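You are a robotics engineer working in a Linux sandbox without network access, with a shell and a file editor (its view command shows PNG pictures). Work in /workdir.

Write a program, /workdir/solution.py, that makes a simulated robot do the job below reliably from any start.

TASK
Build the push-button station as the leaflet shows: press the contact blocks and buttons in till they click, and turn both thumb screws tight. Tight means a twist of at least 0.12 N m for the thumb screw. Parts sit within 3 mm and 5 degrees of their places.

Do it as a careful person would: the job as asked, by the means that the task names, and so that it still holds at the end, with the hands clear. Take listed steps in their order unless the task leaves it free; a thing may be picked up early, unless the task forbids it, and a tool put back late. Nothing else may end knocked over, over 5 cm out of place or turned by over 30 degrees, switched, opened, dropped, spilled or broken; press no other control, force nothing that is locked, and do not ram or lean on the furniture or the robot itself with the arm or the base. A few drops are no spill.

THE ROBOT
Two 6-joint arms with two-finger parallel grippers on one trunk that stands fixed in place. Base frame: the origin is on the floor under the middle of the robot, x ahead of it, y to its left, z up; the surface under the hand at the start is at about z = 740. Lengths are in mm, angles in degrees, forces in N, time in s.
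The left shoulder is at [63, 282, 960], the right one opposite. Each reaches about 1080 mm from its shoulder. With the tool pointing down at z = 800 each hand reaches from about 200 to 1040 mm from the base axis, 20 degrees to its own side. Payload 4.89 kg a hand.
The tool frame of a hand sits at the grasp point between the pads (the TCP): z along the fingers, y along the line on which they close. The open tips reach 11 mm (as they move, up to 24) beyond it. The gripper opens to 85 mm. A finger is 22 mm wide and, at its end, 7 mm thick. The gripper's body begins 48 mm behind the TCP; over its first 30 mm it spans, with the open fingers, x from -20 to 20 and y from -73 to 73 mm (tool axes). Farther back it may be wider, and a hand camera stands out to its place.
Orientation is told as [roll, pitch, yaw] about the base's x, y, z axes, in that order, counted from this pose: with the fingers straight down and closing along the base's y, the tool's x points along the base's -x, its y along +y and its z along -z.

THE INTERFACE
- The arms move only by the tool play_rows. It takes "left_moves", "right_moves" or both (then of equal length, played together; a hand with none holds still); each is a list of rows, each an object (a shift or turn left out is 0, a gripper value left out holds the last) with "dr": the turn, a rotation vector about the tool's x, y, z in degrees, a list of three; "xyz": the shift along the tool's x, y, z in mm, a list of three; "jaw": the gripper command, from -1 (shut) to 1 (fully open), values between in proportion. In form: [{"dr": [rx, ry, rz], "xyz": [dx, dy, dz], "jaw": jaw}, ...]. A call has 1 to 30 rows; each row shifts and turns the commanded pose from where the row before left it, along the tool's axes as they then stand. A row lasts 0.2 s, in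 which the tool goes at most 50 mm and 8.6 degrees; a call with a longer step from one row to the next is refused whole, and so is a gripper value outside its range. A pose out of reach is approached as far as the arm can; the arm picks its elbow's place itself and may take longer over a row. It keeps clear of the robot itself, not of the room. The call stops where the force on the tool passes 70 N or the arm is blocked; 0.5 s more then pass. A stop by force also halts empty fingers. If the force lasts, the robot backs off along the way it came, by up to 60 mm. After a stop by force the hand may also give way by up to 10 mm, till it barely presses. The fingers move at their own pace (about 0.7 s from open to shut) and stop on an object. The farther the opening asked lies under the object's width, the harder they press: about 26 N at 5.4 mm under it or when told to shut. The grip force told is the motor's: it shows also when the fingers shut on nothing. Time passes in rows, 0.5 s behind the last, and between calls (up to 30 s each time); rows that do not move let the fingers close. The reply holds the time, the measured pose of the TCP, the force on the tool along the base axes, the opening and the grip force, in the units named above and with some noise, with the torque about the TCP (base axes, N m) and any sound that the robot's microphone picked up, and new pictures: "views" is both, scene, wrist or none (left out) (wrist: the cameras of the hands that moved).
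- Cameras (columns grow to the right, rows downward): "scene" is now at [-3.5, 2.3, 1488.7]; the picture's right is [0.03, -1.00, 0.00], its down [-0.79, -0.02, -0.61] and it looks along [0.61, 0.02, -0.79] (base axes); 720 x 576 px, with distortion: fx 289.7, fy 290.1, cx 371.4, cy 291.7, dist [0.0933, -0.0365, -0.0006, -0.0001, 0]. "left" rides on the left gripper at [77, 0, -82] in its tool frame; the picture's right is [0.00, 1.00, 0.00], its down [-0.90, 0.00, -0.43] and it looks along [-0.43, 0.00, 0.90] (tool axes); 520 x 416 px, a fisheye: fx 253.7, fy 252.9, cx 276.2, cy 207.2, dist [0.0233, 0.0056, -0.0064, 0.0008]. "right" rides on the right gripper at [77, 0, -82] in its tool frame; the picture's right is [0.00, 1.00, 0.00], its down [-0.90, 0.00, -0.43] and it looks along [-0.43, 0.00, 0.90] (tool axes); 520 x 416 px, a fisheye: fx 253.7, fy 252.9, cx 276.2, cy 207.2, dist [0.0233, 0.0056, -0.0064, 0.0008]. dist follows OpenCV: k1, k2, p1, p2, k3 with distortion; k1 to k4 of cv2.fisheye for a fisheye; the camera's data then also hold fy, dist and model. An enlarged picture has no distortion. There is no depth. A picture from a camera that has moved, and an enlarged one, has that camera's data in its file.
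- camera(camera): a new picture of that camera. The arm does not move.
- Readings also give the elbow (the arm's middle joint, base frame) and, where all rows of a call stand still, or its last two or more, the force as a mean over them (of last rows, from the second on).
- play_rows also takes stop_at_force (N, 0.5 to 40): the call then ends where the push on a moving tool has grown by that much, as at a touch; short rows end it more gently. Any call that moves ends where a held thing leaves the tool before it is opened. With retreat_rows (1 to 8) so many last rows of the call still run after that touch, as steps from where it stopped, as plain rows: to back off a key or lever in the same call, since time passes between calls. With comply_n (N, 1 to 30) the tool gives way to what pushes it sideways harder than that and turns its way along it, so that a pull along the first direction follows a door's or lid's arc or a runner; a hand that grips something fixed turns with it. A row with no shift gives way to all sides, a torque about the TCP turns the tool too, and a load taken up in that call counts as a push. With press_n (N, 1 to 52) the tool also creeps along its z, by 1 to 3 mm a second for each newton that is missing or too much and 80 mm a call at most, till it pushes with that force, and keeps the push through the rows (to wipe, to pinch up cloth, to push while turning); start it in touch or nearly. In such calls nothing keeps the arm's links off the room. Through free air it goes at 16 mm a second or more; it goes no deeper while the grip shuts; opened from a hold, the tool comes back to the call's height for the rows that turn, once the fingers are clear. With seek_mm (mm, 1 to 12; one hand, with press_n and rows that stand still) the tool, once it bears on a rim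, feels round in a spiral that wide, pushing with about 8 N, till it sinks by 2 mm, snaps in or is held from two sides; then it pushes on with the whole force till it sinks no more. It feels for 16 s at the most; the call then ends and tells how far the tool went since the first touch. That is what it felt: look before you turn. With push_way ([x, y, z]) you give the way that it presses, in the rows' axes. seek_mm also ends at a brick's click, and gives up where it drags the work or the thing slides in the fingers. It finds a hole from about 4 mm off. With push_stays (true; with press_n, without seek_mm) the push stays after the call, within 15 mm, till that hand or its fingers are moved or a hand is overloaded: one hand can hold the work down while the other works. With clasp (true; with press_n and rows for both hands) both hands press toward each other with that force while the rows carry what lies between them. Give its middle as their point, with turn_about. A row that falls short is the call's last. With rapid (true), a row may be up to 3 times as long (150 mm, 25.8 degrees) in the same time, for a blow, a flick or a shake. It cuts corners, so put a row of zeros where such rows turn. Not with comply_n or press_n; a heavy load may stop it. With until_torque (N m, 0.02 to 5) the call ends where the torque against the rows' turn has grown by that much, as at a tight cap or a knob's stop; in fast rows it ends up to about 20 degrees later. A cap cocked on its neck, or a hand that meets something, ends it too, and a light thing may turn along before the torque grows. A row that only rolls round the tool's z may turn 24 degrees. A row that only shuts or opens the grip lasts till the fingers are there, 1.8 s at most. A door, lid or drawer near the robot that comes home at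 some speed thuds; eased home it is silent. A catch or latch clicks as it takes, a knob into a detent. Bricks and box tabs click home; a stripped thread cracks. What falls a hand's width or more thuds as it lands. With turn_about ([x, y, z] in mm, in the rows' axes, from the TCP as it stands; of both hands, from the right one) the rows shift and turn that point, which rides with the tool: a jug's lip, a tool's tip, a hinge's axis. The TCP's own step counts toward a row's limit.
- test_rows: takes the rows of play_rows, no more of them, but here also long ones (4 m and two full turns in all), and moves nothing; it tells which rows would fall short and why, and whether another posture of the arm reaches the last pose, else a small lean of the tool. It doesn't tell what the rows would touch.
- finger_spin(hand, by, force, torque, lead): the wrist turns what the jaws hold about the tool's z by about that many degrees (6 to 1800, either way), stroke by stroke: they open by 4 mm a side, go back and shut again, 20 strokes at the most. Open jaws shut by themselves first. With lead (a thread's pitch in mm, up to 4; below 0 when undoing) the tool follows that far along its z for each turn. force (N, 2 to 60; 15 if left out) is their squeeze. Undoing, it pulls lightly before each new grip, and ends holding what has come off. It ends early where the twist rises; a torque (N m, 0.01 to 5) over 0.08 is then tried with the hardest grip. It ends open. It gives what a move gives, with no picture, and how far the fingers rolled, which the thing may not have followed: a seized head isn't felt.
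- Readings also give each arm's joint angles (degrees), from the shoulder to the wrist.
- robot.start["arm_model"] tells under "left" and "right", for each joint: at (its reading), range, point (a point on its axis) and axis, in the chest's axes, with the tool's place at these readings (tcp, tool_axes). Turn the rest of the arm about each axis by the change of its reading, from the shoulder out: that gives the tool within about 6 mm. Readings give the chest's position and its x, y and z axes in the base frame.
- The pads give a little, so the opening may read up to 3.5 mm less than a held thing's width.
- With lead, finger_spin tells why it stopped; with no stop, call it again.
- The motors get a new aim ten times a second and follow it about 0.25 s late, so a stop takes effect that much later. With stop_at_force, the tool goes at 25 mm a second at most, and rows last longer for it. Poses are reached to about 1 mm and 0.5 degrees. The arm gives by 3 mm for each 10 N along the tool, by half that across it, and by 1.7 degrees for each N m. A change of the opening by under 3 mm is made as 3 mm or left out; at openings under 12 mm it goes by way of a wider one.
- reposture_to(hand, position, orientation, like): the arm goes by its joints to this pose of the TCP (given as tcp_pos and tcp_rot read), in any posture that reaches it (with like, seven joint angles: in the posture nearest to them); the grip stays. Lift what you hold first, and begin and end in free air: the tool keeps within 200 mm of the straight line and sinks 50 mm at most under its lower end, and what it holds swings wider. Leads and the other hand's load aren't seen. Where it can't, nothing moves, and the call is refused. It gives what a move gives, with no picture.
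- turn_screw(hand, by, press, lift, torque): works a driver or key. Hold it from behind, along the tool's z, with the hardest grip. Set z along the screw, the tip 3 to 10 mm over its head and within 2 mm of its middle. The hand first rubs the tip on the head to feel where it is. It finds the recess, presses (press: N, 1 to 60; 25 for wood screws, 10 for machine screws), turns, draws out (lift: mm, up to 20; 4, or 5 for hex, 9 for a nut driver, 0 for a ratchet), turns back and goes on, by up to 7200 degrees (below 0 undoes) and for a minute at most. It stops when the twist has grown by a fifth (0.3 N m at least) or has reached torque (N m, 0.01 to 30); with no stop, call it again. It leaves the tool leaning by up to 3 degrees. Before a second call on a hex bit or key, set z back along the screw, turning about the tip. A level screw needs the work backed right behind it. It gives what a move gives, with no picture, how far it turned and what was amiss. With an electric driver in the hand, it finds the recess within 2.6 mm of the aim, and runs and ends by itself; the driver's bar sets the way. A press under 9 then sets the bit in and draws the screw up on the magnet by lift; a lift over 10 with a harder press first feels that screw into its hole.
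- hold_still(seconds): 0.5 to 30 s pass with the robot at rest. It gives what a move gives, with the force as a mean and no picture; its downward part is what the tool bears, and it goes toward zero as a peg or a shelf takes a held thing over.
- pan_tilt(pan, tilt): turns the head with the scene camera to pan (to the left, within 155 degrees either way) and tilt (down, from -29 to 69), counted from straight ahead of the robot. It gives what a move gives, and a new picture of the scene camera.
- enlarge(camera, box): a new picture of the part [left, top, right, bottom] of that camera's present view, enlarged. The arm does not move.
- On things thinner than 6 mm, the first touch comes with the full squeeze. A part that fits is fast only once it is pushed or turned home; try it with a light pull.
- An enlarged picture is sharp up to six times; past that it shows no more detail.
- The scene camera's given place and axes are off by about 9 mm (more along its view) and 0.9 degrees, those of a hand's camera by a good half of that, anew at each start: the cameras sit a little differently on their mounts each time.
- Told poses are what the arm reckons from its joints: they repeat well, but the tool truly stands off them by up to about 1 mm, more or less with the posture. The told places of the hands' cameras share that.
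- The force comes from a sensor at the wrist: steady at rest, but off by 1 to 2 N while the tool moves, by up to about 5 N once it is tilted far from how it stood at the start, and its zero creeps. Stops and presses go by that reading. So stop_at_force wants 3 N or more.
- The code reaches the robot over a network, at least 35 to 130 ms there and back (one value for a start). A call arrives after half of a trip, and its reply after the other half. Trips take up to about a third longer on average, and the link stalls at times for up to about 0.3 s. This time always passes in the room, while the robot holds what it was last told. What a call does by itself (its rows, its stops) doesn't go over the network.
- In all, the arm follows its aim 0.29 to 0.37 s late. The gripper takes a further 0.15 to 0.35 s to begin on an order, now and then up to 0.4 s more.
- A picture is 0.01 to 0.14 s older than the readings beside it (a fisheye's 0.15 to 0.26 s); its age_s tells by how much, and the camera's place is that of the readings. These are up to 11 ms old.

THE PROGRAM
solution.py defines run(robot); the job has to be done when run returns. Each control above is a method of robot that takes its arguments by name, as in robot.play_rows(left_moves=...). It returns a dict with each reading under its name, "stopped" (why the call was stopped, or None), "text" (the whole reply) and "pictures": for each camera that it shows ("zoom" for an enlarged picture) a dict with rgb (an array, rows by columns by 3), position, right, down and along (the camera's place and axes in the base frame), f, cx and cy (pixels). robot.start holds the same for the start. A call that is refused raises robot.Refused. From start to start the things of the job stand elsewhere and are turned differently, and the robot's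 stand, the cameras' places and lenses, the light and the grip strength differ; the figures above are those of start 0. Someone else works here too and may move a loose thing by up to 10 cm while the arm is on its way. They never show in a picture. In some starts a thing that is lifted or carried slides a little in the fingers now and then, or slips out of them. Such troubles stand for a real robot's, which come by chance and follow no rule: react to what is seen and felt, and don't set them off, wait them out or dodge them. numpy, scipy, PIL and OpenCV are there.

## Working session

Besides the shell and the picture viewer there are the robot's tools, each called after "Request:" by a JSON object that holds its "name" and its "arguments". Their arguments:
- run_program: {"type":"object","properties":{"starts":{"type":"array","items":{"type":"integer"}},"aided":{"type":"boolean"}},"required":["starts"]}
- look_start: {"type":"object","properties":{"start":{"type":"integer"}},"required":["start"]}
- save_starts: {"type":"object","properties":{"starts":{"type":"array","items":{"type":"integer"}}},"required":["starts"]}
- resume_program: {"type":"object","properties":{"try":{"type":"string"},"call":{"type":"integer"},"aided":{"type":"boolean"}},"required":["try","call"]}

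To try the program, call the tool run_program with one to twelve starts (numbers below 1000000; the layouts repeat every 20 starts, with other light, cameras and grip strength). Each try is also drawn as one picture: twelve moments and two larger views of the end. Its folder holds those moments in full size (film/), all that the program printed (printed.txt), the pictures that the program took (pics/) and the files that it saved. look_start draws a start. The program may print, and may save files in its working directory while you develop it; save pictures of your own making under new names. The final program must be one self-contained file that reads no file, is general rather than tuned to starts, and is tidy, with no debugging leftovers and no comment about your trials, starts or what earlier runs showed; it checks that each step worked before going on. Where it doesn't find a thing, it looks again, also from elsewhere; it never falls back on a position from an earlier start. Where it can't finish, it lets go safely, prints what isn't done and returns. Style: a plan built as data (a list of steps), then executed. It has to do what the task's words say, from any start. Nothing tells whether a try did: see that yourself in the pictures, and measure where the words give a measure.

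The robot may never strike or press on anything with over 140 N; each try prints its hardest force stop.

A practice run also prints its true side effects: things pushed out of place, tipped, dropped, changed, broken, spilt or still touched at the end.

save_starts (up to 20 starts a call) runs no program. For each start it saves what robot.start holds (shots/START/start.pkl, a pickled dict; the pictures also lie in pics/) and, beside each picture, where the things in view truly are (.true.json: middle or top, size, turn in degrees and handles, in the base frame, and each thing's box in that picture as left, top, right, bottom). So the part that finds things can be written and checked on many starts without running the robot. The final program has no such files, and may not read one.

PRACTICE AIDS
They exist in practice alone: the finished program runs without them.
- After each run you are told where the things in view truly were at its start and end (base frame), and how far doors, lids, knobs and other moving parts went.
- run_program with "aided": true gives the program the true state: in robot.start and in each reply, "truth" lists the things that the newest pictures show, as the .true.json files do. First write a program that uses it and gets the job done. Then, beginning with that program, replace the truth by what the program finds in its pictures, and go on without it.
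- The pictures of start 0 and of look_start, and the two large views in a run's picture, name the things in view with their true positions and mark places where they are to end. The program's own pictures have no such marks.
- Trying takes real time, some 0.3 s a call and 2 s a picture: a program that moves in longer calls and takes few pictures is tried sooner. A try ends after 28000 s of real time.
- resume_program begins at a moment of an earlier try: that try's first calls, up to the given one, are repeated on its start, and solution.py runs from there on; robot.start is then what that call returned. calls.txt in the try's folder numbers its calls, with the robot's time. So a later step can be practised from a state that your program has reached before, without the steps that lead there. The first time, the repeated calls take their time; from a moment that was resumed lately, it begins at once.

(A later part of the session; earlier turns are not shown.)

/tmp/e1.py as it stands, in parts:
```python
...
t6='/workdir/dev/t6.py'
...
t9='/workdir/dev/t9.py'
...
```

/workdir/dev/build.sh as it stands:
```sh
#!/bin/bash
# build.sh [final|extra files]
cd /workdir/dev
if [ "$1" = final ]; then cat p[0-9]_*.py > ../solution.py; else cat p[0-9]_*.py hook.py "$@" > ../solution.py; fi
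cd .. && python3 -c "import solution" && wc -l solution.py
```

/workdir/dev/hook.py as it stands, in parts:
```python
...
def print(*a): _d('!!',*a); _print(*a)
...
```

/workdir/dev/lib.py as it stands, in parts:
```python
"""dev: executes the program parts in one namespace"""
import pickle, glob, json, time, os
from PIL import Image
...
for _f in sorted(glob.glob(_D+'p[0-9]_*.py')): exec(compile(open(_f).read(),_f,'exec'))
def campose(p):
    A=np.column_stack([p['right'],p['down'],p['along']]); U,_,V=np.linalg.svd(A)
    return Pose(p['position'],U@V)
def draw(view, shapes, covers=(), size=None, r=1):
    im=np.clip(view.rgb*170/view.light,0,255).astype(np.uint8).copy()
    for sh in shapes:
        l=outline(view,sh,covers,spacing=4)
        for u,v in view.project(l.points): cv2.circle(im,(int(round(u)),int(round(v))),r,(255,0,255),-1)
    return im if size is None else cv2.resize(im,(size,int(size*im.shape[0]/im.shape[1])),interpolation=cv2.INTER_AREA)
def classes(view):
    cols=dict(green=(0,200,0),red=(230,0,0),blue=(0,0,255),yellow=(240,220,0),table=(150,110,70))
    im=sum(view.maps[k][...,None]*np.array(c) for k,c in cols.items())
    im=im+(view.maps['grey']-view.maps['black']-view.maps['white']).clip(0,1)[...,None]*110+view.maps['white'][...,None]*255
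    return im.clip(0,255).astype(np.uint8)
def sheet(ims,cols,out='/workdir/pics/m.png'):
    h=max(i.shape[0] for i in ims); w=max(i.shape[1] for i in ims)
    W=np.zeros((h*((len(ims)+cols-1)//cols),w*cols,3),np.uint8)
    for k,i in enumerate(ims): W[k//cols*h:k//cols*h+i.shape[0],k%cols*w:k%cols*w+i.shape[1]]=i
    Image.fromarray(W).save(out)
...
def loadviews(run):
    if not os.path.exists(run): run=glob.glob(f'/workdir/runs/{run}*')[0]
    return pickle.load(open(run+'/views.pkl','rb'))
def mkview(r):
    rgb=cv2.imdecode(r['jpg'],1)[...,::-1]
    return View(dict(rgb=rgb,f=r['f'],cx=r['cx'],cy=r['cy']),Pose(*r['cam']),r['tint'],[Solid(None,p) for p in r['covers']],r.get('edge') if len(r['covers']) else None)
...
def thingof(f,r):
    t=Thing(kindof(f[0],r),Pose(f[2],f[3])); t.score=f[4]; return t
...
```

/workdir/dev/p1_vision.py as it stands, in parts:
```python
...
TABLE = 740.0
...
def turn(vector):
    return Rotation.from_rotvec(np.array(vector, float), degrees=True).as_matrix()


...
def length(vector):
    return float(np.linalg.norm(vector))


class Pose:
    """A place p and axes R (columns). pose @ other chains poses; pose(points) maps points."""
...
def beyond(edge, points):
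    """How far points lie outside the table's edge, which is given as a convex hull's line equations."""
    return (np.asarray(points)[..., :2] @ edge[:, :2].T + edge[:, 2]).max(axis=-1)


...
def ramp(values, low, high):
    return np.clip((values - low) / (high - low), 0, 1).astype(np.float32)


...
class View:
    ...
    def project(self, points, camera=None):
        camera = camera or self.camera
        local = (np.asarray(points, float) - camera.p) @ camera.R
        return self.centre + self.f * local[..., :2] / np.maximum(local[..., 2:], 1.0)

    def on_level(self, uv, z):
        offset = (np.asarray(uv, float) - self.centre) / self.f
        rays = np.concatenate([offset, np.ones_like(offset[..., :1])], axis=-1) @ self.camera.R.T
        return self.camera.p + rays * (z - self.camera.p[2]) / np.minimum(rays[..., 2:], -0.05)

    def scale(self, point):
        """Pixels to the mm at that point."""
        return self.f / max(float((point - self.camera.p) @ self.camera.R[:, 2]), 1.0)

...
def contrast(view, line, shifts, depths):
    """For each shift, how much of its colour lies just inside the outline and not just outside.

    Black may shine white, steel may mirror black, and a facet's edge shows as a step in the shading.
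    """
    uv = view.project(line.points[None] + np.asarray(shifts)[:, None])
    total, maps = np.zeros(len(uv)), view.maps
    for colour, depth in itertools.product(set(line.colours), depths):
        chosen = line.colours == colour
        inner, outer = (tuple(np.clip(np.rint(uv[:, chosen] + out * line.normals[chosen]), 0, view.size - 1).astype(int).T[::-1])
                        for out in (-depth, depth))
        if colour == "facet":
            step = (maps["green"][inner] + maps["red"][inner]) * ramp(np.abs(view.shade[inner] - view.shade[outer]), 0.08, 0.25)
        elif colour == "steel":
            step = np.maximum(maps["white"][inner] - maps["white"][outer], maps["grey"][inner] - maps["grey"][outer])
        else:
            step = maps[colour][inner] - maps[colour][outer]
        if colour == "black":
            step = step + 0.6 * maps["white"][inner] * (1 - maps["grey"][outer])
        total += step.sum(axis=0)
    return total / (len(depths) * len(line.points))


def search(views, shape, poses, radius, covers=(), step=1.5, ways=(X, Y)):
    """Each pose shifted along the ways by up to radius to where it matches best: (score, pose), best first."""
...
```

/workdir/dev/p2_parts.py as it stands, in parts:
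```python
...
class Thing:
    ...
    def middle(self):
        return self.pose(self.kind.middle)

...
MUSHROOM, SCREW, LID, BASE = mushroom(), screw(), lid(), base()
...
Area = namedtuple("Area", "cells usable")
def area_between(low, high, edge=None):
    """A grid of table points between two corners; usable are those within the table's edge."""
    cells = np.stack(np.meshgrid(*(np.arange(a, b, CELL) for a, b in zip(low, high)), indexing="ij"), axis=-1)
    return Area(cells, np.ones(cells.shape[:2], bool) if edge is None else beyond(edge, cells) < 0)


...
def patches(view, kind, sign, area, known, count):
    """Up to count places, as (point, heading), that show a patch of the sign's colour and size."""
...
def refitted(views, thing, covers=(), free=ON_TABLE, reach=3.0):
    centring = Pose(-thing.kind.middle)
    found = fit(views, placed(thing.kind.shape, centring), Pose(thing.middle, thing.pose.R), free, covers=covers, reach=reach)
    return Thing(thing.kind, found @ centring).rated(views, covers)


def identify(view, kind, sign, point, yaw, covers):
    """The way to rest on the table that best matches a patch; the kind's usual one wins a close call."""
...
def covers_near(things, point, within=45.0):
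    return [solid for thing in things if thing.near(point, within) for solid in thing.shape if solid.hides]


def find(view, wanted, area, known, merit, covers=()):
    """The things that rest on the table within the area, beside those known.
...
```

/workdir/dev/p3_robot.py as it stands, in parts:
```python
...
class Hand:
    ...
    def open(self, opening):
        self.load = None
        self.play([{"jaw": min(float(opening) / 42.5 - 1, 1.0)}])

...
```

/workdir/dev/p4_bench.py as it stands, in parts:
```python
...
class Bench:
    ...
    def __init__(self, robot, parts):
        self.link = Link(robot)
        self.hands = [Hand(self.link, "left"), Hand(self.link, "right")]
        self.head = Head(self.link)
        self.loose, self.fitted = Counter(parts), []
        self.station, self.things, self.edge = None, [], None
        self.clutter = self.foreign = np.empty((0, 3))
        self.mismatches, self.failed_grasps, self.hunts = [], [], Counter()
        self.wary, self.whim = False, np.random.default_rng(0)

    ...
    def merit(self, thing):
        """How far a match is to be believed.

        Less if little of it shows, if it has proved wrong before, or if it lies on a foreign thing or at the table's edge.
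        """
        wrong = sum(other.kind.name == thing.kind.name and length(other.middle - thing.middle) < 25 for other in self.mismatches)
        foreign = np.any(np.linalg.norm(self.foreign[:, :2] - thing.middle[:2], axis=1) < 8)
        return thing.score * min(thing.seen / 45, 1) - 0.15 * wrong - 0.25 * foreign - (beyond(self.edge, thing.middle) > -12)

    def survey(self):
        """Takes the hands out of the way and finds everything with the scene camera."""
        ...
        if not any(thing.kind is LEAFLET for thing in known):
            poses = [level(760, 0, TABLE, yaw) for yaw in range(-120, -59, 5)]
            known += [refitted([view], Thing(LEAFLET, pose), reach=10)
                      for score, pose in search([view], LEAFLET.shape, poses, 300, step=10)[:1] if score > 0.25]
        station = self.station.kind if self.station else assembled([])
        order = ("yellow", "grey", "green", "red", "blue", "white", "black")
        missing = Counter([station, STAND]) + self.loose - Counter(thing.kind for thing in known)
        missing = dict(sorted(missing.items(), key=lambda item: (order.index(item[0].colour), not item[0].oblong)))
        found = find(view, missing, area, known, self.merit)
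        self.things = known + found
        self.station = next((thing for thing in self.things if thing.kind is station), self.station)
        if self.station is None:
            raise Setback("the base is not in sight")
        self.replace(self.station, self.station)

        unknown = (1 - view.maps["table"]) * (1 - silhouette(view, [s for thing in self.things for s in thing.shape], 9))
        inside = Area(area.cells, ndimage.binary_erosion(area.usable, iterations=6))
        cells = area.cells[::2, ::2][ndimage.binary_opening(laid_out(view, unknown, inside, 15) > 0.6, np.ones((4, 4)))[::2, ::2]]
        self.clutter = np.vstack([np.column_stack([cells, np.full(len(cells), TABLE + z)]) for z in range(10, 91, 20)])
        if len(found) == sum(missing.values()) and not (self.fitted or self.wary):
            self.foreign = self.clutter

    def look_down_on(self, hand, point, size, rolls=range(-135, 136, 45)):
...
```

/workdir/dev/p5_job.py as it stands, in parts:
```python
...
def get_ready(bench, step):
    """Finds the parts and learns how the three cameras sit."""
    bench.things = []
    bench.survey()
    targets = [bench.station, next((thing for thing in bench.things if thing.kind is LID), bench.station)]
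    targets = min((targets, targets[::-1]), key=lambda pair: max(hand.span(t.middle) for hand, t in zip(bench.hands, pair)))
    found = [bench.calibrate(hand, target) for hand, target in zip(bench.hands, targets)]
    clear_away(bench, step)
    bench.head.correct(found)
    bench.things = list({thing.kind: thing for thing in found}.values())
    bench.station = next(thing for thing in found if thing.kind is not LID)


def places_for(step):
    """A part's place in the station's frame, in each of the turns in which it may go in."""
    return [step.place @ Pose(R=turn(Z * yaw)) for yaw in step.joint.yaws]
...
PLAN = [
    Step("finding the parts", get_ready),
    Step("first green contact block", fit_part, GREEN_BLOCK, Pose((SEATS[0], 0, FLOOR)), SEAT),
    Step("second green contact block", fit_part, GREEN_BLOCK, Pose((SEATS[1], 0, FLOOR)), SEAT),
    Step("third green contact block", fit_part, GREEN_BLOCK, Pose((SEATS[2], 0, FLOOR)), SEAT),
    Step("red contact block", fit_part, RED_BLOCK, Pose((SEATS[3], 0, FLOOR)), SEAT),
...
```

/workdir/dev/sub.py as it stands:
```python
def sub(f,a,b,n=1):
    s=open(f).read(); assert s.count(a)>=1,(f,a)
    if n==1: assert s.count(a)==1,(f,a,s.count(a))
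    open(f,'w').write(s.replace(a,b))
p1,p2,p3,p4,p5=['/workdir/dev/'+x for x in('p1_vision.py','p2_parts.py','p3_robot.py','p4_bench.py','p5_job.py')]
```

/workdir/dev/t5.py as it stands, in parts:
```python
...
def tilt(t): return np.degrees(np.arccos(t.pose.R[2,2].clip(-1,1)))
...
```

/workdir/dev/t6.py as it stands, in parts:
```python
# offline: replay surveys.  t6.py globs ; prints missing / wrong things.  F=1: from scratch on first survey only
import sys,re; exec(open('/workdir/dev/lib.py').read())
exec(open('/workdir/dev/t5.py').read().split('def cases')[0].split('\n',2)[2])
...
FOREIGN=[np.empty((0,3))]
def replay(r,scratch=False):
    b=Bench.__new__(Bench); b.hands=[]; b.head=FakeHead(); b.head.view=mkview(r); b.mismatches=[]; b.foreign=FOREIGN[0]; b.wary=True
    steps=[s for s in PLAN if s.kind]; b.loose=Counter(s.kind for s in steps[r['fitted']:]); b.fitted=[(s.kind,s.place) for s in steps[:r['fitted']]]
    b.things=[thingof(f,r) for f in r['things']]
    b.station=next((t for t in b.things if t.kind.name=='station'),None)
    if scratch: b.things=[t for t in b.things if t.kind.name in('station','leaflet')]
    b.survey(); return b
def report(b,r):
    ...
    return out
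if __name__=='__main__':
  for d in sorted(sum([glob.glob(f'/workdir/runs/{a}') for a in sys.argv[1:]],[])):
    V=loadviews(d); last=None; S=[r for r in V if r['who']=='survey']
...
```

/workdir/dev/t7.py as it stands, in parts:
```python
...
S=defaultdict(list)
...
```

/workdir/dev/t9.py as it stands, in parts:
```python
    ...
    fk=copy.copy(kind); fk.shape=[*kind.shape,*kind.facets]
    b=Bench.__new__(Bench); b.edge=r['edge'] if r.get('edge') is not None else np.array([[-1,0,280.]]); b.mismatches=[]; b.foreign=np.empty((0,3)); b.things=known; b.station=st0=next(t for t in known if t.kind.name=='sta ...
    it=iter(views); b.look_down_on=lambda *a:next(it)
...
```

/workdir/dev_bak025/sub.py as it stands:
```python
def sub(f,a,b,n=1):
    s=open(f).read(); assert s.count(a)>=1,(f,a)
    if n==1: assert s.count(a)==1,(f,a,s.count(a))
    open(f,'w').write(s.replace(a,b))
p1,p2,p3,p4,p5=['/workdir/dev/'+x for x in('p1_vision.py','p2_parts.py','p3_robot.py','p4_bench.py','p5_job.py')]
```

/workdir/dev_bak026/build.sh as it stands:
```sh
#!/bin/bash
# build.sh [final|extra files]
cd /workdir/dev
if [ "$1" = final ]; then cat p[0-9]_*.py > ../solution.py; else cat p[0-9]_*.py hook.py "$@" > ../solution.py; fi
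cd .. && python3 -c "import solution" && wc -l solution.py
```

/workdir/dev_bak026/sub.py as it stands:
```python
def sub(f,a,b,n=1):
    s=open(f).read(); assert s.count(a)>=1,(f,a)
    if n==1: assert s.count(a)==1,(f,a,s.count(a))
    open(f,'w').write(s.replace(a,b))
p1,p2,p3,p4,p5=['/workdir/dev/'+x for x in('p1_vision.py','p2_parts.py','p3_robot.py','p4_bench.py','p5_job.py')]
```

```bash
cd /workdir; cat > /tmp/e3.py <<'EOF'
exec(open('/workdir/dev/sub.py').read())
sub(p4,'''        found = find(view, missing, area, known, self.merit)
        self.things = known + found
''','''        self.things = known + find(view, missing, area, known, self.merit)
''')
sub(p4,'''        if len(found) == sum(missing.values()) and not (self.fitted or self.wary):
            self.foreign = self.clutter
''','')
sub(p5,'''    bench.station = next(thing for thing in found if thing.kind is not LID)
''','''    bench.station = next(thing for thing in found if thing.kind is not LID)
    bench.survey()
    if not bench.loose - Counter(thing.kind for thing in bench.things):
        bench.foreign = bench.clutter
''')
sub(p5,'''"""Finds the parts and learns how the three cameras sit."""''','''"""Learns how the three cameras sit, finds the parts, and notes what else stands on the table."""''')
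EOF
python3 /tmp/e3.py; dev/build.sh; cat > /tmp/t.py <<'EOF'
import sys; exec(open('/workdir/dev/t6.py').read().split("if __name__")[0])
for d in sys.argv[1:]:
    V=loadviews('/workdir/runs/'+d); S=[r for r in V if r['who']=='survey']
    FOREIGN[0]=np.empty((0,3)); FOREIGN[0]=replay(S[1],True).clutter; last=None
    for r in S[2:]:
        b=replay(r); out=report(b,r)
        odd=[(t.kind.name,round(tilt(t)),round(t.score,2),round(b.merit(t),2)) for t in b.things if t.kind.grips and t.seen and not any(t is o for o in [])and (b.merit(t)<0.6)]
        if (out,odd)!=last: print(d,r['n'],r['fitted'],out,odd,flush=True)
        last=(out,odd)
EOF
(timeout 560 python3 /tmp/t.py 026_start9 026_start7 > /tmp/b0.txt 2>&1 & timeout 560 python3 /tmp/t.py 026_start13 026_start16 > /tmp/b1.txt 2>&1; wait); cat /tmp/b0.txt /tmp/b1.txt
```

```text
1789 solution.py
026_start9 13 1 [] []
026_start9 24 1 ['FALSE thumb screw [417. 104. 749.] s0.67'] []
026_start9 35 2 ['FALSE thumb screw [ 593. -517.  767.] s0.46', 'FALSE thumb screw [417. 105. 749.] s0.66'] []
026_start9 38 2 ['FALSE thumb screw [417. 105. 749.] s0.66'] []
026_start9 45 2 ['FALSE thumb screw [416. 105. 749.] s0.65'] []
026_start9 71 2 ["MISS ['thumb screw']", 'FALSE thumb screw [417. 105. 749.] s0.66'] []
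026_start9 83 2 ['FALSE thumb screw [437.  87. 767.] s0.94', 'FALSE thumb screw [417. 105. 749.] s0.66'] []
026_start9 104 2 ['TILT thumb screw 0 vs 90 s0.74', 'FALSE thumb screw [416. 105. 749.] s0.65'] []
026_start9 111 2 ['FALSE thumb screw [417. 105. 749.] s0.66'] []
026_start7 12 0 ["MISS ['green block']"] []
026_start7 20 0 [] []
026_start7 40 1 ['TILT green block 90 vs 0 s0.48'] [('green block', 90, 0.48, np.float64(0.48))]
026_start7 48 1 ['TILT green block 90 vs 0 s0.72'] []
026_start7 52 1 [] []
026_start7 63 1 ['TILT green block 90 vs 0 s0.72'] []
026_start7 70 1 [] []
026_start13 11 0 [] []
026_start13 34 0 [] [('white button', 73, 0.52, np.float64(0.52)), ('green button', 73, 0.45, np.float64(0.45))]
026_start13 39 0 [] [('green button', 73, 0.44, np.float64(0.44))]
026_start13 49 0 [] []
026_start13 50 0 ["MISS ['green button']"] []
026_start13 65 1 ["MISS ['green button']", 'FALSE lid [620.  51. 753.] s0.51'] [('lid', 0, 0.51, np.float64(0.51))]
026_start13 68 1 ['FALSE lid [620.  51. 753.] s0.51'] [('lid', 0, 0.51, np.float64(0.51))]
026_start13 77 1 ['FALSE lid [620.  51. 753.] s0.51', 'FALSE thumb screw [556. -72. 767.] s0.60'] [('lid', 0, 0.51, np.float64(0.51))]
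026_start13 88 2 ['FALSE lid [618.  46. 753.] s0.52', 'FALSE thumb screw [554. -72. 767.] s0.62'] [('lid', 0, 0.52, np.float64(0.52)), ('green button', 73, 0.47, np.float64(0.47))]
026_start13 91 2 ['FALSE lid [619.  51. 753.] s0.50', 'FALSE thumb screw [598. -56. 767.] s1.00', 'FALSE thumb screw [555. -72. 767.] s0.63'] [('lid', 0, 0.5, np.float64(0.5))]
026_start13 111 2 ['FALSE lid [618.  46. 753.] s0.52', 'FALSE thumb screw [555. -72. 767.] s0.63', 'FALSE thumb screw [572.  61. 749.] s0.42'] [('lid', 0, 0.52, np.float64(0.52)), ('thumb screw', 90, 0.42, np.float64(0.42))]
026_start13 118 2 ['FALSE lid [618.  46. 753.] s0.52', 'FALSE thumb screw [555. -72. 767.] s0.63', 'FALSE thumb screw [547. -51. 749.] s0.47'] [('lid', 0, 0.52, np.float64(0.52)), ('thumb screw', 90, 0.47, np.float64(0.47))]
026_start13 137 2 ['FALSE lid [618.  46. 753.] s0.52', 'FALSE thumb screw [555. -72. 767.] s0.63', 'FALSE thumb screw [547. -51. 749.] s0.48'] [('lid', 0, 0.52, np.float64(0.52)), ('thumb screw', 90, 0.48, np.float64(0.48)), ('green button', 73, 0.48, np.float64(0.48))]
026_start13 145 2 ['FALSE lid [618.  46. 753.] s0.52', 'FALSE thumb screw [555. -72. 767.] s0.62', 'FALSE thumb screw [547. -51. 749.] s0.48'] [('lid', 0, 0.52, np.float64(0.52)), ('thumb screw', 90, 0.48, np.float64(0.48)), ('green button', 73, 0.48, np.float64(0.48))]
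026_start13 153 2 ["MISS ['green button']", 'FALSE lid [618.  46. 753.] s0.52', 'FALSE thumb screw [555. -72. 767.] s0.64', 'FALSE thumb screw [757. -92. 767.] s0.58'] [('lid', 0, 0.52, np.float64(0.52)), ('thumb screw', 0, 0.58, np.float64(0.58))]
026_start13 161 2 ["MISS ['green button']", 'FALSE lid [619.  48. 753.] s0.51', 'FALSE thumb screw [555. -72. 767.] s0.63', 'FALSE thumb screw [757. -92. 767.] s0.58'] [('lid', 0, 0.51, np.float64(0.51)), ('thumb screw', 0, 0.58, np.float64(0.58))]
026_start13 169 2 ["MISS ['white button']", 'FALSE lid [618.  46. 753.] s0.52', 'FALSE thumb screw [554. -72. 767.] s0.62', 'FALSE thumb screw [757. -92. 767.] s0.58'] [('lid', 0, 0.52, np.float64(0.52)), ('thumb screw', 0, 0.58, np.float64(0.58))]
026_start13 177 2 ["MISS ['white button']", 'FALSE lid [618.  46. 753.] s0.52', 'FALSE thumb screw [555. -72. 767.] s0.63', 'FALSE thumb screw [757. -92. 767.] s0.58'] [('lid', 0, 0.52, np.float64(0.52)), ('thumb screw', 0, 0.58, np.float64(0.58))]
026_start13 185 2 ["MISS ['white button']", 'FALSE lid [618.  46. 753.] s0.52', 'FALSE thumb screw [555. -72. 767.] s0.62', 'FALSE thumb screw [757. -92. 767.] s0.58'] [('lid', 0, 0.52, np.float64(0.52)), ('thumb screw', 0, 0.58, np.float64(0.58))]
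026_start13 193 2 ["MISS ['white button']", 'FALSE lid [619.  51. 753.] s0.50', 'FALSE thumb screw [598. -55. 767.] s1.00', 'FALSE thumb screw [555. -72. 767.] s0.62'] [('lid', 0, 0.5, np.float64(0.5))]
026_start16 13 1 ["MISS ['lid']"] []
026_start16 16 1 ["MISS ['lid']", 'TILT thumb screw 0 vs 90 s0.70'] []
026_start16 23 1 ["MISS ['lid']", 'TILT thumb screw 0 vs 90 s0.69'] []
026_start16 39 1 ["MISS ['lid']"] []
026_start16 76 1 ["MISS ['lid']", 'FALSE thumb screw [540.  86. 749.] s0.59'] [('thumb screw', 90, 0.59, np.float64(0.59))]
026_start16 85 2 ["MISS ['lid']", 'FALSE thumb screw [532. 127. 767.] s0.87'] []
026_start16 88 2 ["MISS ['lid']", 'FALSE thumb screw [532. 127. 767.] s0.87', 'FALSE thumb screw [542. -68. 767.] s0.82'] []
026_start16 96 2 ["MISS ['lid']", 'FALSE thumb screw [532. 127. 767.] s0.87'] []
026_start16 107 2 ["MISS ['lid']", 'FALSE thumb screw [534. 122. 767.] s0.85'] []
```

```bash
cd /workdir; cat > /tmp/t.py <<'EOF'
import sys; exec(open('/workdir/dev/t6.py').read().split("if __name__")[0])
ims=[]
for d,n,c in (('026_start9',24,(417,105,749)),('026_start13',77,(556,-72,767)),('026_start13',153,(757,-92,767)),('026_start16',76,(540,86,749)),('026_start9',35,(593,-517,767)),('026_start13',118,(547,-51,749))):
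    r=loadviews('/workdir/runs/'+d)[n]; v=mkview(r); c=np.array(c,float); uv=v.project(c).astype(int); h=50
    print(d,n,[(u['name'],u['centre'],u['tilt']) for u in r['truth'] if length(np.array(u['centre'])-c)<60])
    for im in (draw(v,[]),classes(v)):
        ims.append(cv2.resize(np.pad(im,((h,h),(h,h),(0,0)))[uv[1]:uv[1]+2*h,uv[0]:uv[0]+2*h],(230,230),interpolation=cv2.INTER_CUBIC))
sheet(ims,6)
EOF
python3 /tmp/t.py; cat dev/mk_tort.py; cat dev/x_tort.py
```

```text
026_start9 24 []
026_start13 77 []
026_start13 153 [('push button', [769.0, -99.0, 755.0], 90), ('push button', [767.0, -133.0, 755.0], 90)]
026_start16 76 []
026_start9 35 []
026_start13 118 [('thumb screw', [576.0, -52.0, 787.0], 0)]
# mk_tort.py SEED A:0,1 B:2,3 ...  -> x_var.py (choice of practice plan by start)
import sys,pickle
M={}
for a in sys.argv[2:]:
    v,ss=a.split(':')
    for s in ss.split(','):
        st=pickle.load(open(f'/workdir/shots/{s}/start.pkl','rb')); M[tuple(st['left_tcp_pos'][:2])+tuple(st['right_tcp_pos'][:2])]=v
open('/workdir/dev/x_var.py','w').write(f'''
TORT_SEED={sys.argv[1]}; _M={M!r}
_parts=[s.kind for s in PLAN if s.kind]; ATTEMPTS=12
_bi2=Bench.__init__
def _b2(self,robot,parts): _bi2(self,robot,_parts)
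Bench.__init__=_b2
_run2=run
def run(robot):
    global TORT
    key=np.array(list(robot.start['left_tcp_pos'][:2])+list(robot.start['right_tcp_pos'][:2])); v=_M[min(_M,key=lambda k:length(key-k))]
    keep,TORT=dict(A=([1,2,3,4],dict(block=2)),B=([5],dict(lid=3)),C=([5,6,7],dict(lid=0,screw=2)),D=([5,8,9,10,11],dict(lid=0,button=2)))[v]
    PLAN[:]=[PLAN[k] for k in [0]+keep+[12]]; _d('VARIANT',v); _run2(robot)
''')
print(','.join(s for a in sys.argv[2:] for s in a.split(':')[1].split(',')))
# dev only: the program itself lets parts fall on and beside the station, to practise the recovery
TORT_SEED=1; TORT={'lid':2}; TORT_N=1; TORT_ONLY=None
_ins0=insert; _cnt=Counter(); _rng={}
def insert(bench,hand,step):
    g=_rng.setdefault('g',np.random.default_rng([TORT_SEED,int(abs(bench.link.robot.start['left_tcp_pos'][0])*10)]))
    _cnt[step.title]+=1
    if _cnt[step.title]<=TORT.get(step.kind.name.split()[-1],TORT_N):
        place=hover(bench,hand,step); goal=bench.station.pose@place@hand.load.pose.inverse()
        off=bench.station.pose.R@(np.array([g.uniform(-25,25),g.uniform(-80,80),0]) if step.kind is LID else np.array([g.uniform(-45,45),g.uniform(-45,45),0]))
        hand.follow([goal.shifted(off+Z*step.joint.hover)],within=3)
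        _d('PRACTICE DROP',step.kind.name,np.round(off))
        hand.link.call('play_rows',**{hand.side+'_moves':[{'jaw':min((hand.opening+8)/42.5-1,1)}]})
        hand.play([{'jaw':-1.0}]); raise Setback('practice')
    _ins0(bench,hand,step)
_wrap(Bench,'drag_clear')
_print=lambda *a: None if a and ':' in str(a[0]) and not str(a[0]).startswith('Not') else __import__('builtins').print(*a)
```

View /workdir/pics/m.png

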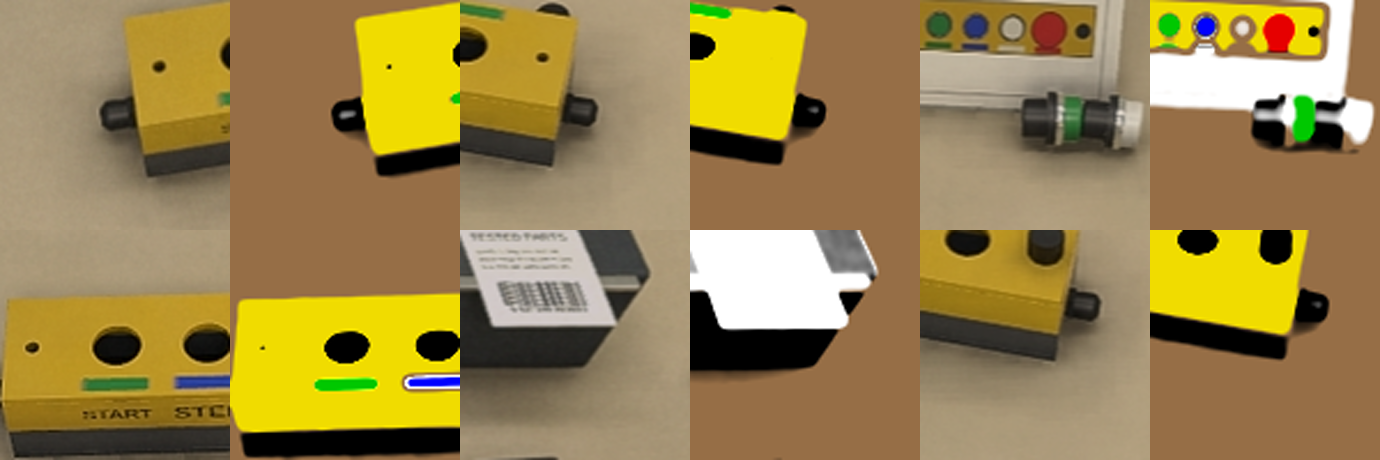

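```bash
cd /workdir; python3 - <<'EOF'
exec(open('/workdir/dev/sub.py').read())
sub('/workdir/dev/lib.py',"""    if not os.path.exists(run): run=glob.glob(f'/workdir/runs/{run}*')[0]
""","""    if not os.path.exists(run): run=glob.glob(f'/workdir/runs/{run}*')[0]
    m=re.search('VARIANT (.)',open(run+'/dbg.txt').read()); keep=dict(A=[1,2,3,4],B=[5],C=[5,6,7],D=[5,8,9,10,11])[m[1]] if m else []
    PLAN[:]=[_PLAN[k] for k in [0]+keep+[k for k in range(1,13) if k not in keep]]
""")
sub('/workdir/dev/lib.py',"import pickle, glob","import re, pickle, glob")
sub('/workdir/dev/lib.py',"def campose","_PLAN=list(PLAN)\ndef campose")
EOF
cat > /tmp/t.py <<'EOF'
import sys; exec(open('/workdir/dev/t6.py').read().split("if __name__")[0])
for d in sys.argv[1:]:
    V=loadviews('/workdir/runs/'+d); S=[r for r in V if r['who']=='survey']
    FOREIGN[0]=np.empty((0,3)); FOREIGN[0]=replay(S[1],True).clutter; last=None
    for r in S[2:]:
        b=replay(r); out=report(b,r)
        odd=[(t.kind.name,round(tilt(t)),round(t.score,2),round(float(b.merit(t)),2)) for t in b.things if t.kind.grips and t.seen and (b.merit(t)<0.6)]
        if (out,odd)!=last: print(d,r['n'],r['fitted'],out,odd,flush=True)
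        last=(out,odd)
EOF
(timeout 560 python3 /tmp/t.py 026_start9 026_start2 026_start18 > /tmp/b0.txt 2>&1 & timeout 560 python3 /tmp/t.py 026_start13 026_start16 > /tmp/b1.txt 2>&1; wait); cat /tmp/b0.txt /tmp/b1.txt
```

```text
026_start9 13 1 [] []
026_start9 35 2 ['FALSE thumb screw [ 593. -517.  767.] s0.46'] []
026_start9 38 2 [] []
026_start9 71 2 ["MISS ['thumb screw']"] []
026_start9 104 2 ['TILT thumb screw 0 vs 90 s0.74'] []
026_start9 111 2 [] []
026_start2 13 1 [] []
026_start2 24 1 ['TILT thumb screw 0 vs 90 s0.44'] [('thumb screw', 0, 0.44, 0.44)]
026_start2 30 1 [] []
026_start18 13 1 [] []
026_start18 16 1 ['FALSE thumb screw [ 465. -247.  767.] s0.93'] []
026_start18 24 1 ['FALSE thumb screw [ 429. -289.  767.] s0.91'] []
026_start18 31 1 ['FALSE thumb screw [ 429. -290.  767.] s0.91'] []
026_start18 38 1 ['FALSE thumb screw [ 429. -289.  767.] s0.91'] []
026_start18 52 1 ['FALSE thumb screw [ 429. -289.  767.] s0.92'] []
026_start18 63 2 [] []
026_start18 66 2 ['TILT thumb screw 0 vs 90 s0.84'] []
026_start18 73 2 [] []
026_start18 81 2 ['TILT thumb screw 0 vs 90 s0.56'] [('thumb screw', 0, 0.56, 0.56)]
026_start18 88 2 [] []
026_start18 97 2 ["MISS ['thumb screw']"] []
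026_start13 11 0 [] []
026_start13 34 0 [] [('white button', 73, 0.52, 0.52), ('green button', 73, 0.45, 0.45)]
026_start13 39 0 [] [('green button', 73, 0.44, 0.44)]
026_start13 49 0 [] []
026_start13 50 0 ["MISS ['green button']"] []
026_start13 68 1 [] []
026_start13 77 1 ["MISS ['thumb screw']"] []
026_start13 88 2 [] [('green button', 73, 0.47, 0.47)]
026_start13 91 2 ["MISS ['thumb screw']"] []
026_start13 111 2 [] []
026_start13 137 2 ["MISS ['green button']", 'FALSE thumb screw [747. -93. 767.] s0.43'] [('thumb screw', 0, 0.43, 0.43)]
026_start13 153 2 ["MISS ['green button']", 'FALSE thumb screw [757. -92. 767.] s0.58'] [('thumb screw', 0, 0.58, 0.58)]
026_start13 169 2 ["MISS ['white button']", 'FALSE thumb screw [757. -92. 767.] s0.58'] [('thumb screw', 0, 0.58, 0.58)]
026_start13 193 2 ["MISS ['white button']", 'FALSE thumb screw [757. -92. 767.] s0.57'] [('thumb screw', 0, 0.57, 0.57)]
026_start16 13 1 [] []
026_start16 16 1 ['TILT thumb screw 0 vs 90 s0.70'] []
026_start16 23 1 ['TILT thumb screw 0 vs 90 s0.69'] []
026_start16 39 1 [] []
026_start16 76 1 ['TILT thumb screw 0 vs 90 s0.53'] [('thumb screw', 0, 0.53, 0.53)]
026_start16 85 2 [] []
026_start16 88 2 ["MISS ['thumb screw']"] []
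026_start16 96 2 [] []
```

```bash
cd /workdir; cat > /tmp/t.py <<'EOF'
import sys; exec(open('/workdir/dev/t6.py').read().split("if __name__")[0])
ims=[]
for d,n,c in (('026_start18',16,(465,-247,767)),('026_start18',24,(429,-289,767)),('026_start13',77,None),('026_start13',91,None),('026_start9',71,None),('026_start16',88,None),('026_start18',97,None),('026_start16',16,None),('026_start13',153,None)):
    r=loadviews('/workdir/runs/'+d)[n]; v=mkview(r)
    T=[u for u in r['truth'] if 'thumb' in u['name']]
    print(d,n,[(u['centre'],u['tilt']) for u in T])
    if c is None: c=max(T,key=lambda u:u['tilt'])['centre']
    c=np.array(c,float); uv=v.project(c).astype(int); h=50
    for im in (draw(v,[]),classes(v)):
        ims.append(cv2.resize(np.pad(im,((h,h),(h,h),(0,0)))[uv[1]:uv[1]+2*h,uv[0]:uv[0]+2*h],(230,230),interpolation=cv2.INTER_CUBIC))
sheet(ims,6)
EOF
python3 /tmp/t.py
```

```text
026_start18 16 [([726.0, 156.0, 759.0], 0), ([438.0, -233.0, 803.0], 0)]
026_start18 24 [([726.0, 156.0, 759.0], 0), ([404.0, -273.0, 803.0], 0)]
026_start13 77 [([631.0, 350.0, 759.0], 0), ([620.0, -60.0, 755.0], 0)]
026_start13 91 [([785.0, 167.0, 749.0], 90), ([576.0, -52.0, 787.0], 0)]
026_start9 71 [([420.0, 84.0, 787.0], 0), ([602.0, 110.0, 749.0], 90)]
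026_start16 88 [([509.0, -62.0, 803.0], 0), ([511.0, 121.0, 787.0], 0)]
026_start18 97 [([425.0, -81.0, 803.0], 0), ([423.0, -265.0, 787.0], 0)]
026_start16 16 [([516.0, 255.0, 759.0], 0), ([319.0, 96.0, 749.0], 90)]
026_start13 153 [([785.0, 167.0, 749.0], 90), ([576.0, -52.0, 787.0], 0)]
```

View /workdir/pics/m.png

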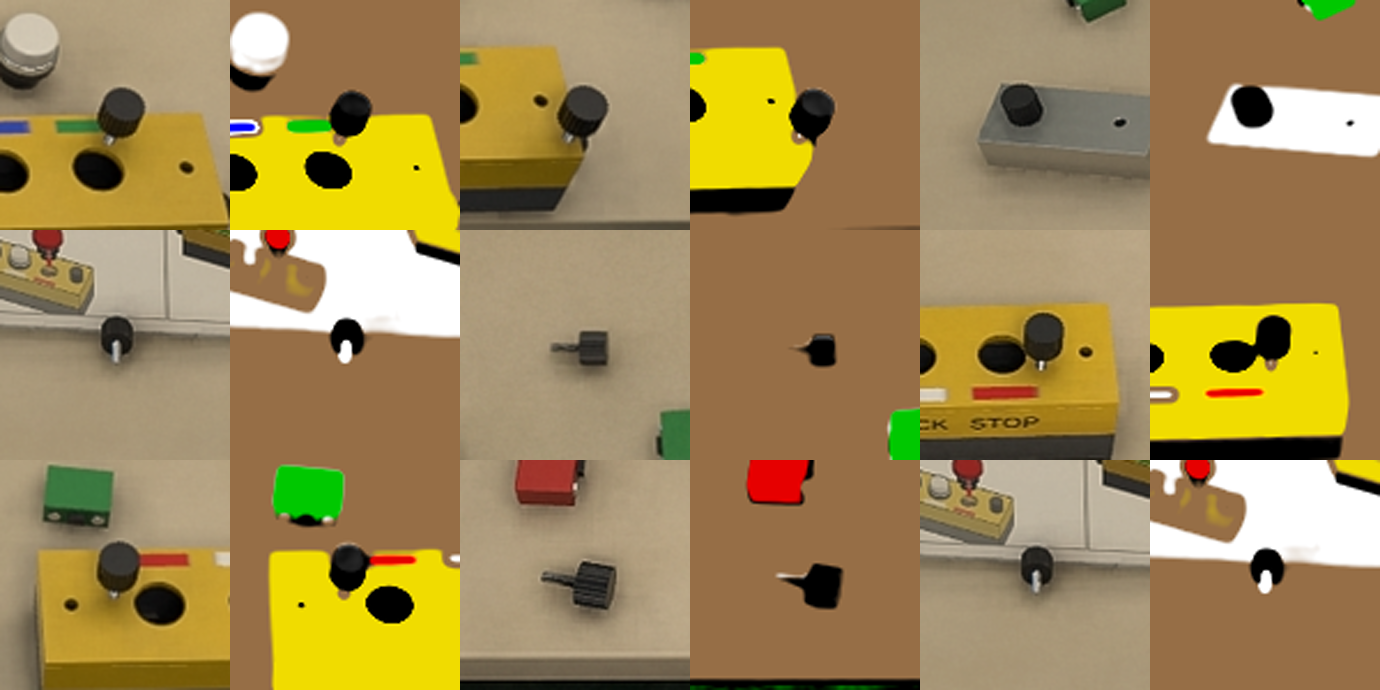

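```bash
cd /workdir; cat > /tmp/t.py <<'EOF'
import sys; exec(open('/workdir/dev/t6.py').read().split("if __name__")[0])
ims=[]
for d,n in (('026_start9',71),('026_start13',91),('026_start16',16),('026_start16',76),('026_start2',24),('026_start18',81)):
    r=loadviews('/workdir/runs/'+d)[n]; v=mkview(r); known=[thingof(f,r) for f in r['things']]; known=[t for t in known if t.kind is not SCREW]
    u=max([u for u in r['truth'] if 'thumb' in u['name']],key=lambda u:u['tilt']); c=np.array(u['centre'],float)
    area=area_between(c[:2]-60,c[:2]+60,r['edge'])
    P=patches(v,SCREW,SCREW.signs[0],area,known,2); print(d,n,c,round(v.scale(c),2),[np.round(p) for p,_ in P])
    for p,y in P[:1]:
        t=identify(v,SCREW,SCREW.signs[0],p,y,covers_near(known,p)); print('  ',np.round(t.middle),round(tilt(t)),round(t.score,2),round(t.seen))
        rest=SCREW.rests[1]; mid=v.on_level(v.project(p),TABLE+9)
        ms=search([v],SCREW.shape,[Pose(mid,turn(Z*a)@rest.R)@Pose(-SCREW.middle) for a in range(0,360,15)],6)[:3]
        ts=[refitted([v],Thing(SCREW,q)) for _,q in ms]; print('     lying',[(round(s,2),round(x.score,2),round(x.seen)) for (s,_),x in zip(ms,ts)])
        uv=v.project(c).astype(int); h=30
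        for im in (draw(v,[t.shape],r=0),draw(v,[ts[0].shape],r=0),classes(v)):
            ims.append(cv2.resize(np.pad(im,((h,h),(h,h),(0,0)))[uv[1]:uv[1]+2*h,uv[0]:uv[0]+2*h],(230,230),interpolation=cv2.INTER_NEAREST))
sheet(ims,6)
EOF
python3 /tmp/t.py
```

```text
026_start9 71 [602. 110. 749.] 0.84 [array([584., 101., 767.])]
   [586. 101. 767.] 0 0.43 77
     lying [(0.55, 0.52, 96), (0.48, 0.53, 98), (0.48, 0.41, 98)]
026_start13 91 [785. 167. 749.] 0.75 [array([767., 164., 767.])]
   [794. 169. 749.] 90 0.96 96
     lying [(0.85, 0.96, 96), (0.73, 0.75, 80), (0.7, 0.95, 96)]
026_start16 16 [319.  96. 749.] 1.01 [array([307.,  87., 767.])]
   [307.  87. 767.] 0 0.69 67
     lying [(0.74, 0.73, 96), (0.6, 0.72, 97), (0.55, 0.54, 97)]
026_start16 76 [ 672. -175.  749.] 0.81 [array([ 657., -166.,  767.])]
   [ 656. -166.  767.] 0 0.53 82
     lying [(0.56, 0.56, 84), (0.56, 0.58, 94), (0.55, 0.56, 94)]
026_start2 24 [ 667. -169.  749.] 0.82 [array([ 652., -157.,  767.])]
   [ 656. -158.  767.] 0 0.44 82
     lying [(0.54, 0.52, 98), (0.52, 0.52, 96), (0.5, 0.48, 98)]
026_start18 81 [498.  -6. 749.] 0.9 [array([489.,   0., 767.])]
   [486.   1. 767.] 0 0.56 76
     lying [(0.61, 0.61, 93), (0.6, 0.6, 93), (0.59, 0.57, 91)]
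```

View /workdir/pics/m.png

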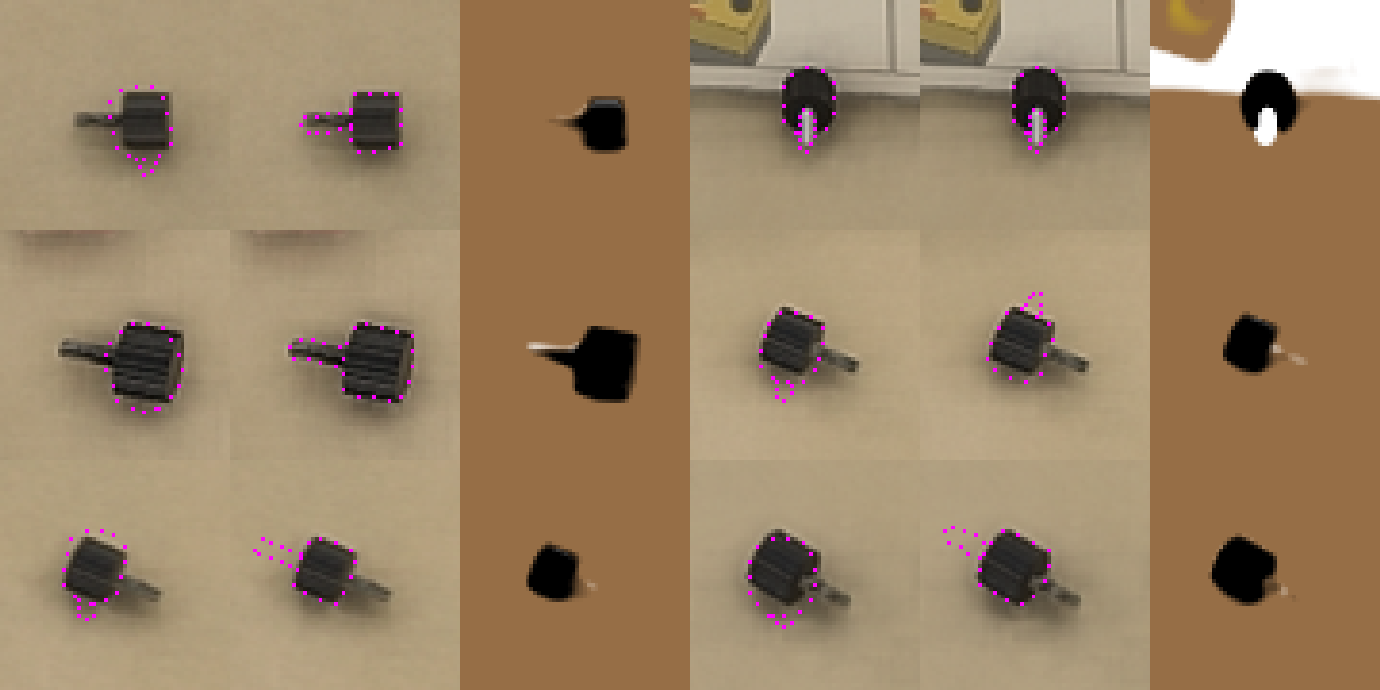

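```bash
cd /workdir; python3 - <<'EOF'
exec(open('/workdir/dev/sub.py').read())
sub(p1,'''            step = np.maximum(maps["white"][inner] - maps["white"][outer], maps["grey"][inner] - maps["grey"][outer])
''','''            step = np.maximum(maps["white"][inner] - maps["white"][outer], ramp(view.shade[outer] - view.shade[inner], 0.15, 0.4))
''')
sub(p1,"steel may mirror black","steel may look dark")
EOF
python3 /tmp/t.py; cat > /tmp/t2.py <<'EOF'
import sys; exec(open('/workdir/dev/t6.py').read().split("if __name__")[0])
V=loadviews('/workdir/runs/026_start13'); S=[r for r in V if r['who']=='survey']
_p=patches
def patches(view,kind,sign,*a):
    P=_p(view,kind,sign,*a); print(kind.name,[np.round(p[:2]).tolist() for p,_ in P]); return P
_i=identify
def identify(*a):
    t=_i(*a); print('    ',t.kind.name,np.round(t.middle),round(t.score,2),round(t.seen)); return t
b=replay(V[91]); print(beyond(b.edge,np.array([794,169.])),beyond(b.edge,np.array([767,164.])))
EOF
python3 /tmp/t2.py
```

```text
026_start9 71 [602. 110. 749.] 0.84 [array([584., 101., 767.])]
   [601. 102. 749.] 90 0.73 98
     lying [(0.74, 0.71, 96), (0.62, 0.73, 98), (0.49, 0.72, 96)]
026_start13 91 [785. 167. 749.] 0.75 [array([767., 164., 767.])]
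   [794. 169. 749.] 90 0.96 96
     lying [(0.85, 0.96, 96), (0.81, 0.72, 83), (0.81, 0.76, 80)]
026_start16 16 [319.  96. 749.] 1.01 [array([307.,  87., 767.])]
   [315.  88. 749.] 90 0.86 97
     lying [(0.84, 0.85, 96), (0.68, 0.86, 97), (0.58, 0.56, 97)]
026_start16 76 [ 672. -175.  749.] 0.81 [array([ 657., -166.,  767.])]
   [ 675. -170.  749.] 90 0.73 99
     lying [(0.72, 0.73, 99), (0.62, 0.5, 99), (0.57, 0.56, 94)]
026_start2 24 [ 667. -169.  749.] 0.82 [array([ 652., -157.,  767.])]
   [ 657. -158.  767.] 0 0.49 82
     lying [(0.61, 0.61, 98), (0.59, 0.61, 98), (0.55, 0.53, 98)]
026_start18 81 [498.  -6. 749.] 0.9 [array([489.,   0., 767.])]
   [488.   1. 767.] 0 0.61 76
     lying [(0.71, 0.69, 98), (0.62, 0.62, 93), (0.6, 0.61, 93)]
thumb screw [[645.0, -531.0], [561.0, -489.0], [519.0, -450.0], [636.0, -423.0], [555.0, -456.0], [777.0, -450.0]]
     thumb screw [ 646. -535.  767.] 0.5 91
     thumb screw [ 557. -487.  767.] 0.37 86
     thumb screw [ 522. -456.  767.] 0.31 86
     thumb screw [ 641. -426.  767.] 0.29 85
     thumb screw [ 553. -454.  767.] 0.49 86
     thumb screw [ 776. -448.  767.] 0.3 92
-103.0 -130.0
```

```bash
cd /workdir; python3 - <<'EOF'
exec(open('/workdir/dev/sub.py').read())
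sub(p4,"        self.clutter = self.foreign = np.empty((0, 3))\n","        self.clutter, self.foreign = np.empty((0, 3)), cKDTree(np.empty((0, 2)))\n")
sub(p4,"foreign = np.any(np.linalg.norm(self.foreign[:, :2] - thing.middle[:2], axis=1) < 8)","foreign = self.foreign.query(thing.middle[:2])[0] < 8")
sub(p4,"        self.things = known + find(view, missing, area, known, self.merit)\n",
"        free = Area(area.cells, area.usable & (self.foreign.query(area.cells)[0] > 14))\n        self.things = known + find(view, missing, free, known, self.merit)\n")
sub(p5,"bench.foreign = bench.clutter","bench.foreign = cKDTree(bench.clutter[:, :2])")
sub('/workdir/dev/t6.py',"b.foreign=FOREIGN[0]","b.foreign=cKDTree(FOREIGN[0][:,:2])")
sub('/workdir/dev/t9.py',"b.foreign=np.empty((0,3))","b.foreign=cKDTree(np.empty((0,2)))")
EOF
cat > /tmp/t.py <<'EOF'
import sys; exec(open('/workdir/dev/t6.py').read().split("if __name__")[0])
for d in sys.argv[1:]:
    V=loadviews('/workdir/runs/'+d); S=[r for r in V if r['who']=='survey']
    FOREIGN[0]=np.empty((0,3)); FOREIGN[0]=replay(S[1],True).clutter; last=None
    for r in S[2:]:
        r['things']=[f for f in r['things'] if 'thumb' not in f[0]]
        b=replay(r); out=report(b,r)
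        odd=[(t.kind.name,round(tilt(t)),round(t.score,2),round(float(b.merit(t)),2)) for t in b.things if t.kind.grips and t.seen and (b.merit(t)<0.6)]
        if (out,odd)!=last: print(d,r['n'],r['fitted'],out,odd,flush=True)
        last=(out,odd)
EOF
(timeout 560 python3 /tmp/t.py 026_start9 026_start2 > /tmp/b0.txt 2>&1 & timeout 560 python3 /tmp/t.py 026_start13 026_start16 > /tmp/b1.txt 2>&1; wait); cat /tmp/b0.txt /tmp/b1.txt; cat dev/t7.py
```

```text
026_start9 13 1 [] []
026_start9 83 2 ['TILT thumb screw 0 vs 90 s0.62'] [('thumb screw', 0, 0.62, 0.5)]
026_start9 104 2 ['TILT thumb screw 0 vs 90 s0.76'] []
026_start9 111 2 ['TILT thumb screw 0 vs 90 s0.77'] []
026_start2 13 1 [] []
026_start13 11 0 [] []
026_start13 34 0 [] [('white button', 73, 0.52, 0.52), ('green button', 73, 0.45, 0.45)]
026_start13 39 0 [] [('green button', 73, 0.44, 0.44)]
026_start13 49 0 [] []
026_start13 50 0 ["MISS ['green button']"] []
026_start13 68 1 [] []
026_start13 77 1 ['FALSE thumb screw [ 767. -116.  747.] s0.48'] [('thumb screw', 180, 0.48, 0.48)]
026_start13 88 2 [] [('green button', 73, 0.47, 0.47)]
026_start13 91 2 ['TILT thumb screw 0 vs 90 s0.73'] []
026_start13 111 2 ['TILT thumb screw 0 vs 90 s0.74'] []
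026_start13 118 2 ['TILT thumb screw 0 vs 90 s0.70'] []
026_start13 137 2 ['TILT thumb screw 0 vs 90 s0.72'] [('green button', 73, 0.48, 0.48)]
026_start13 153 2 ["MISS ['green button']", 'TILT thumb screw 0 vs 90 s0.70'] []
026_start13 161 2 ["MISS ['green button']"] []
026_start13 169 2 ['TILT thumb screw 0 vs 90 s0.74'] [('white button', 73, 0.5, 0.5)]
026_start13 177 2 ['TILT thumb screw 0 vs 90 s0.73'] []
026_start13 185 2 ['TILT thumb screw 0 vs 90 s0.74'] []
026_start13 193 2 ['TILT thumb screw 0 vs 90 s0.72'] [('white button', 73, 0.49, 0.49)]
026_start16 13 1 [] []
026_start16 47 1 ['TILT thumb screw 0 vs 180 s0.90'] []
026_start16 54 1 ['TILT thumb screw 0 vs 180 s0.91'] []
026_start16 61 1 ['TILT thumb screw 0 vs 180 s0.90'] []
026_start16 68 1 [] []
026_start16 88 2 ["MISS ['thumb screw']"] []
026_start16 96 2 [] []
# offline: rescore the logged best fits of look_at_place / measure views: prints low new scores
import sys; exec(open('/workdir/dev/lib.py').read())
from collections import defaultdict
S=defaultdict(list)
for d in sorted(sum([glob.glob(f'/workdir/runs/{a}') for a in sys.argv[1:]],[])):
    for r in loadviews(d):
        if r['who']!='look_at_place': continue
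        v=mkview(r); held=[h for h in r['hands'].values() if h[2]]
        cov=placed(KINDS[held[0][2][0]].shape,Pose(*held[0][0])@Pose(held[0][2][2],held[0][2][3])) if held else []
        for name in {f[0] for f in r['fits']}:
            f=max((f for f in r['fits'] if f[0]==name),key=lambda f:f[4]); 
            if name=='station' and not held: t=thingof(f,dict(r,fitted=r['fitted']+1))
            else: t=thingof(f,r)
            c=cov if name=='station' else ([] if held or name=='lid' else covers_near([thingof(next(f for f in r['fits'] if f[0]=='station'),r)],t.pose.p))
            S[name+(' '+held[0][2][0]+' held' if held else ' free')].append((round(t.rated([v],c).score,2),round(f[4],2),d.split('/')[-1][:3]+d.split('start')[-1].rjust(3),r['n']))
for k in sorted(S): s=sorted(S[k]); print(k,len(s),'med',s[len(s)//2][0],s[:3])
```

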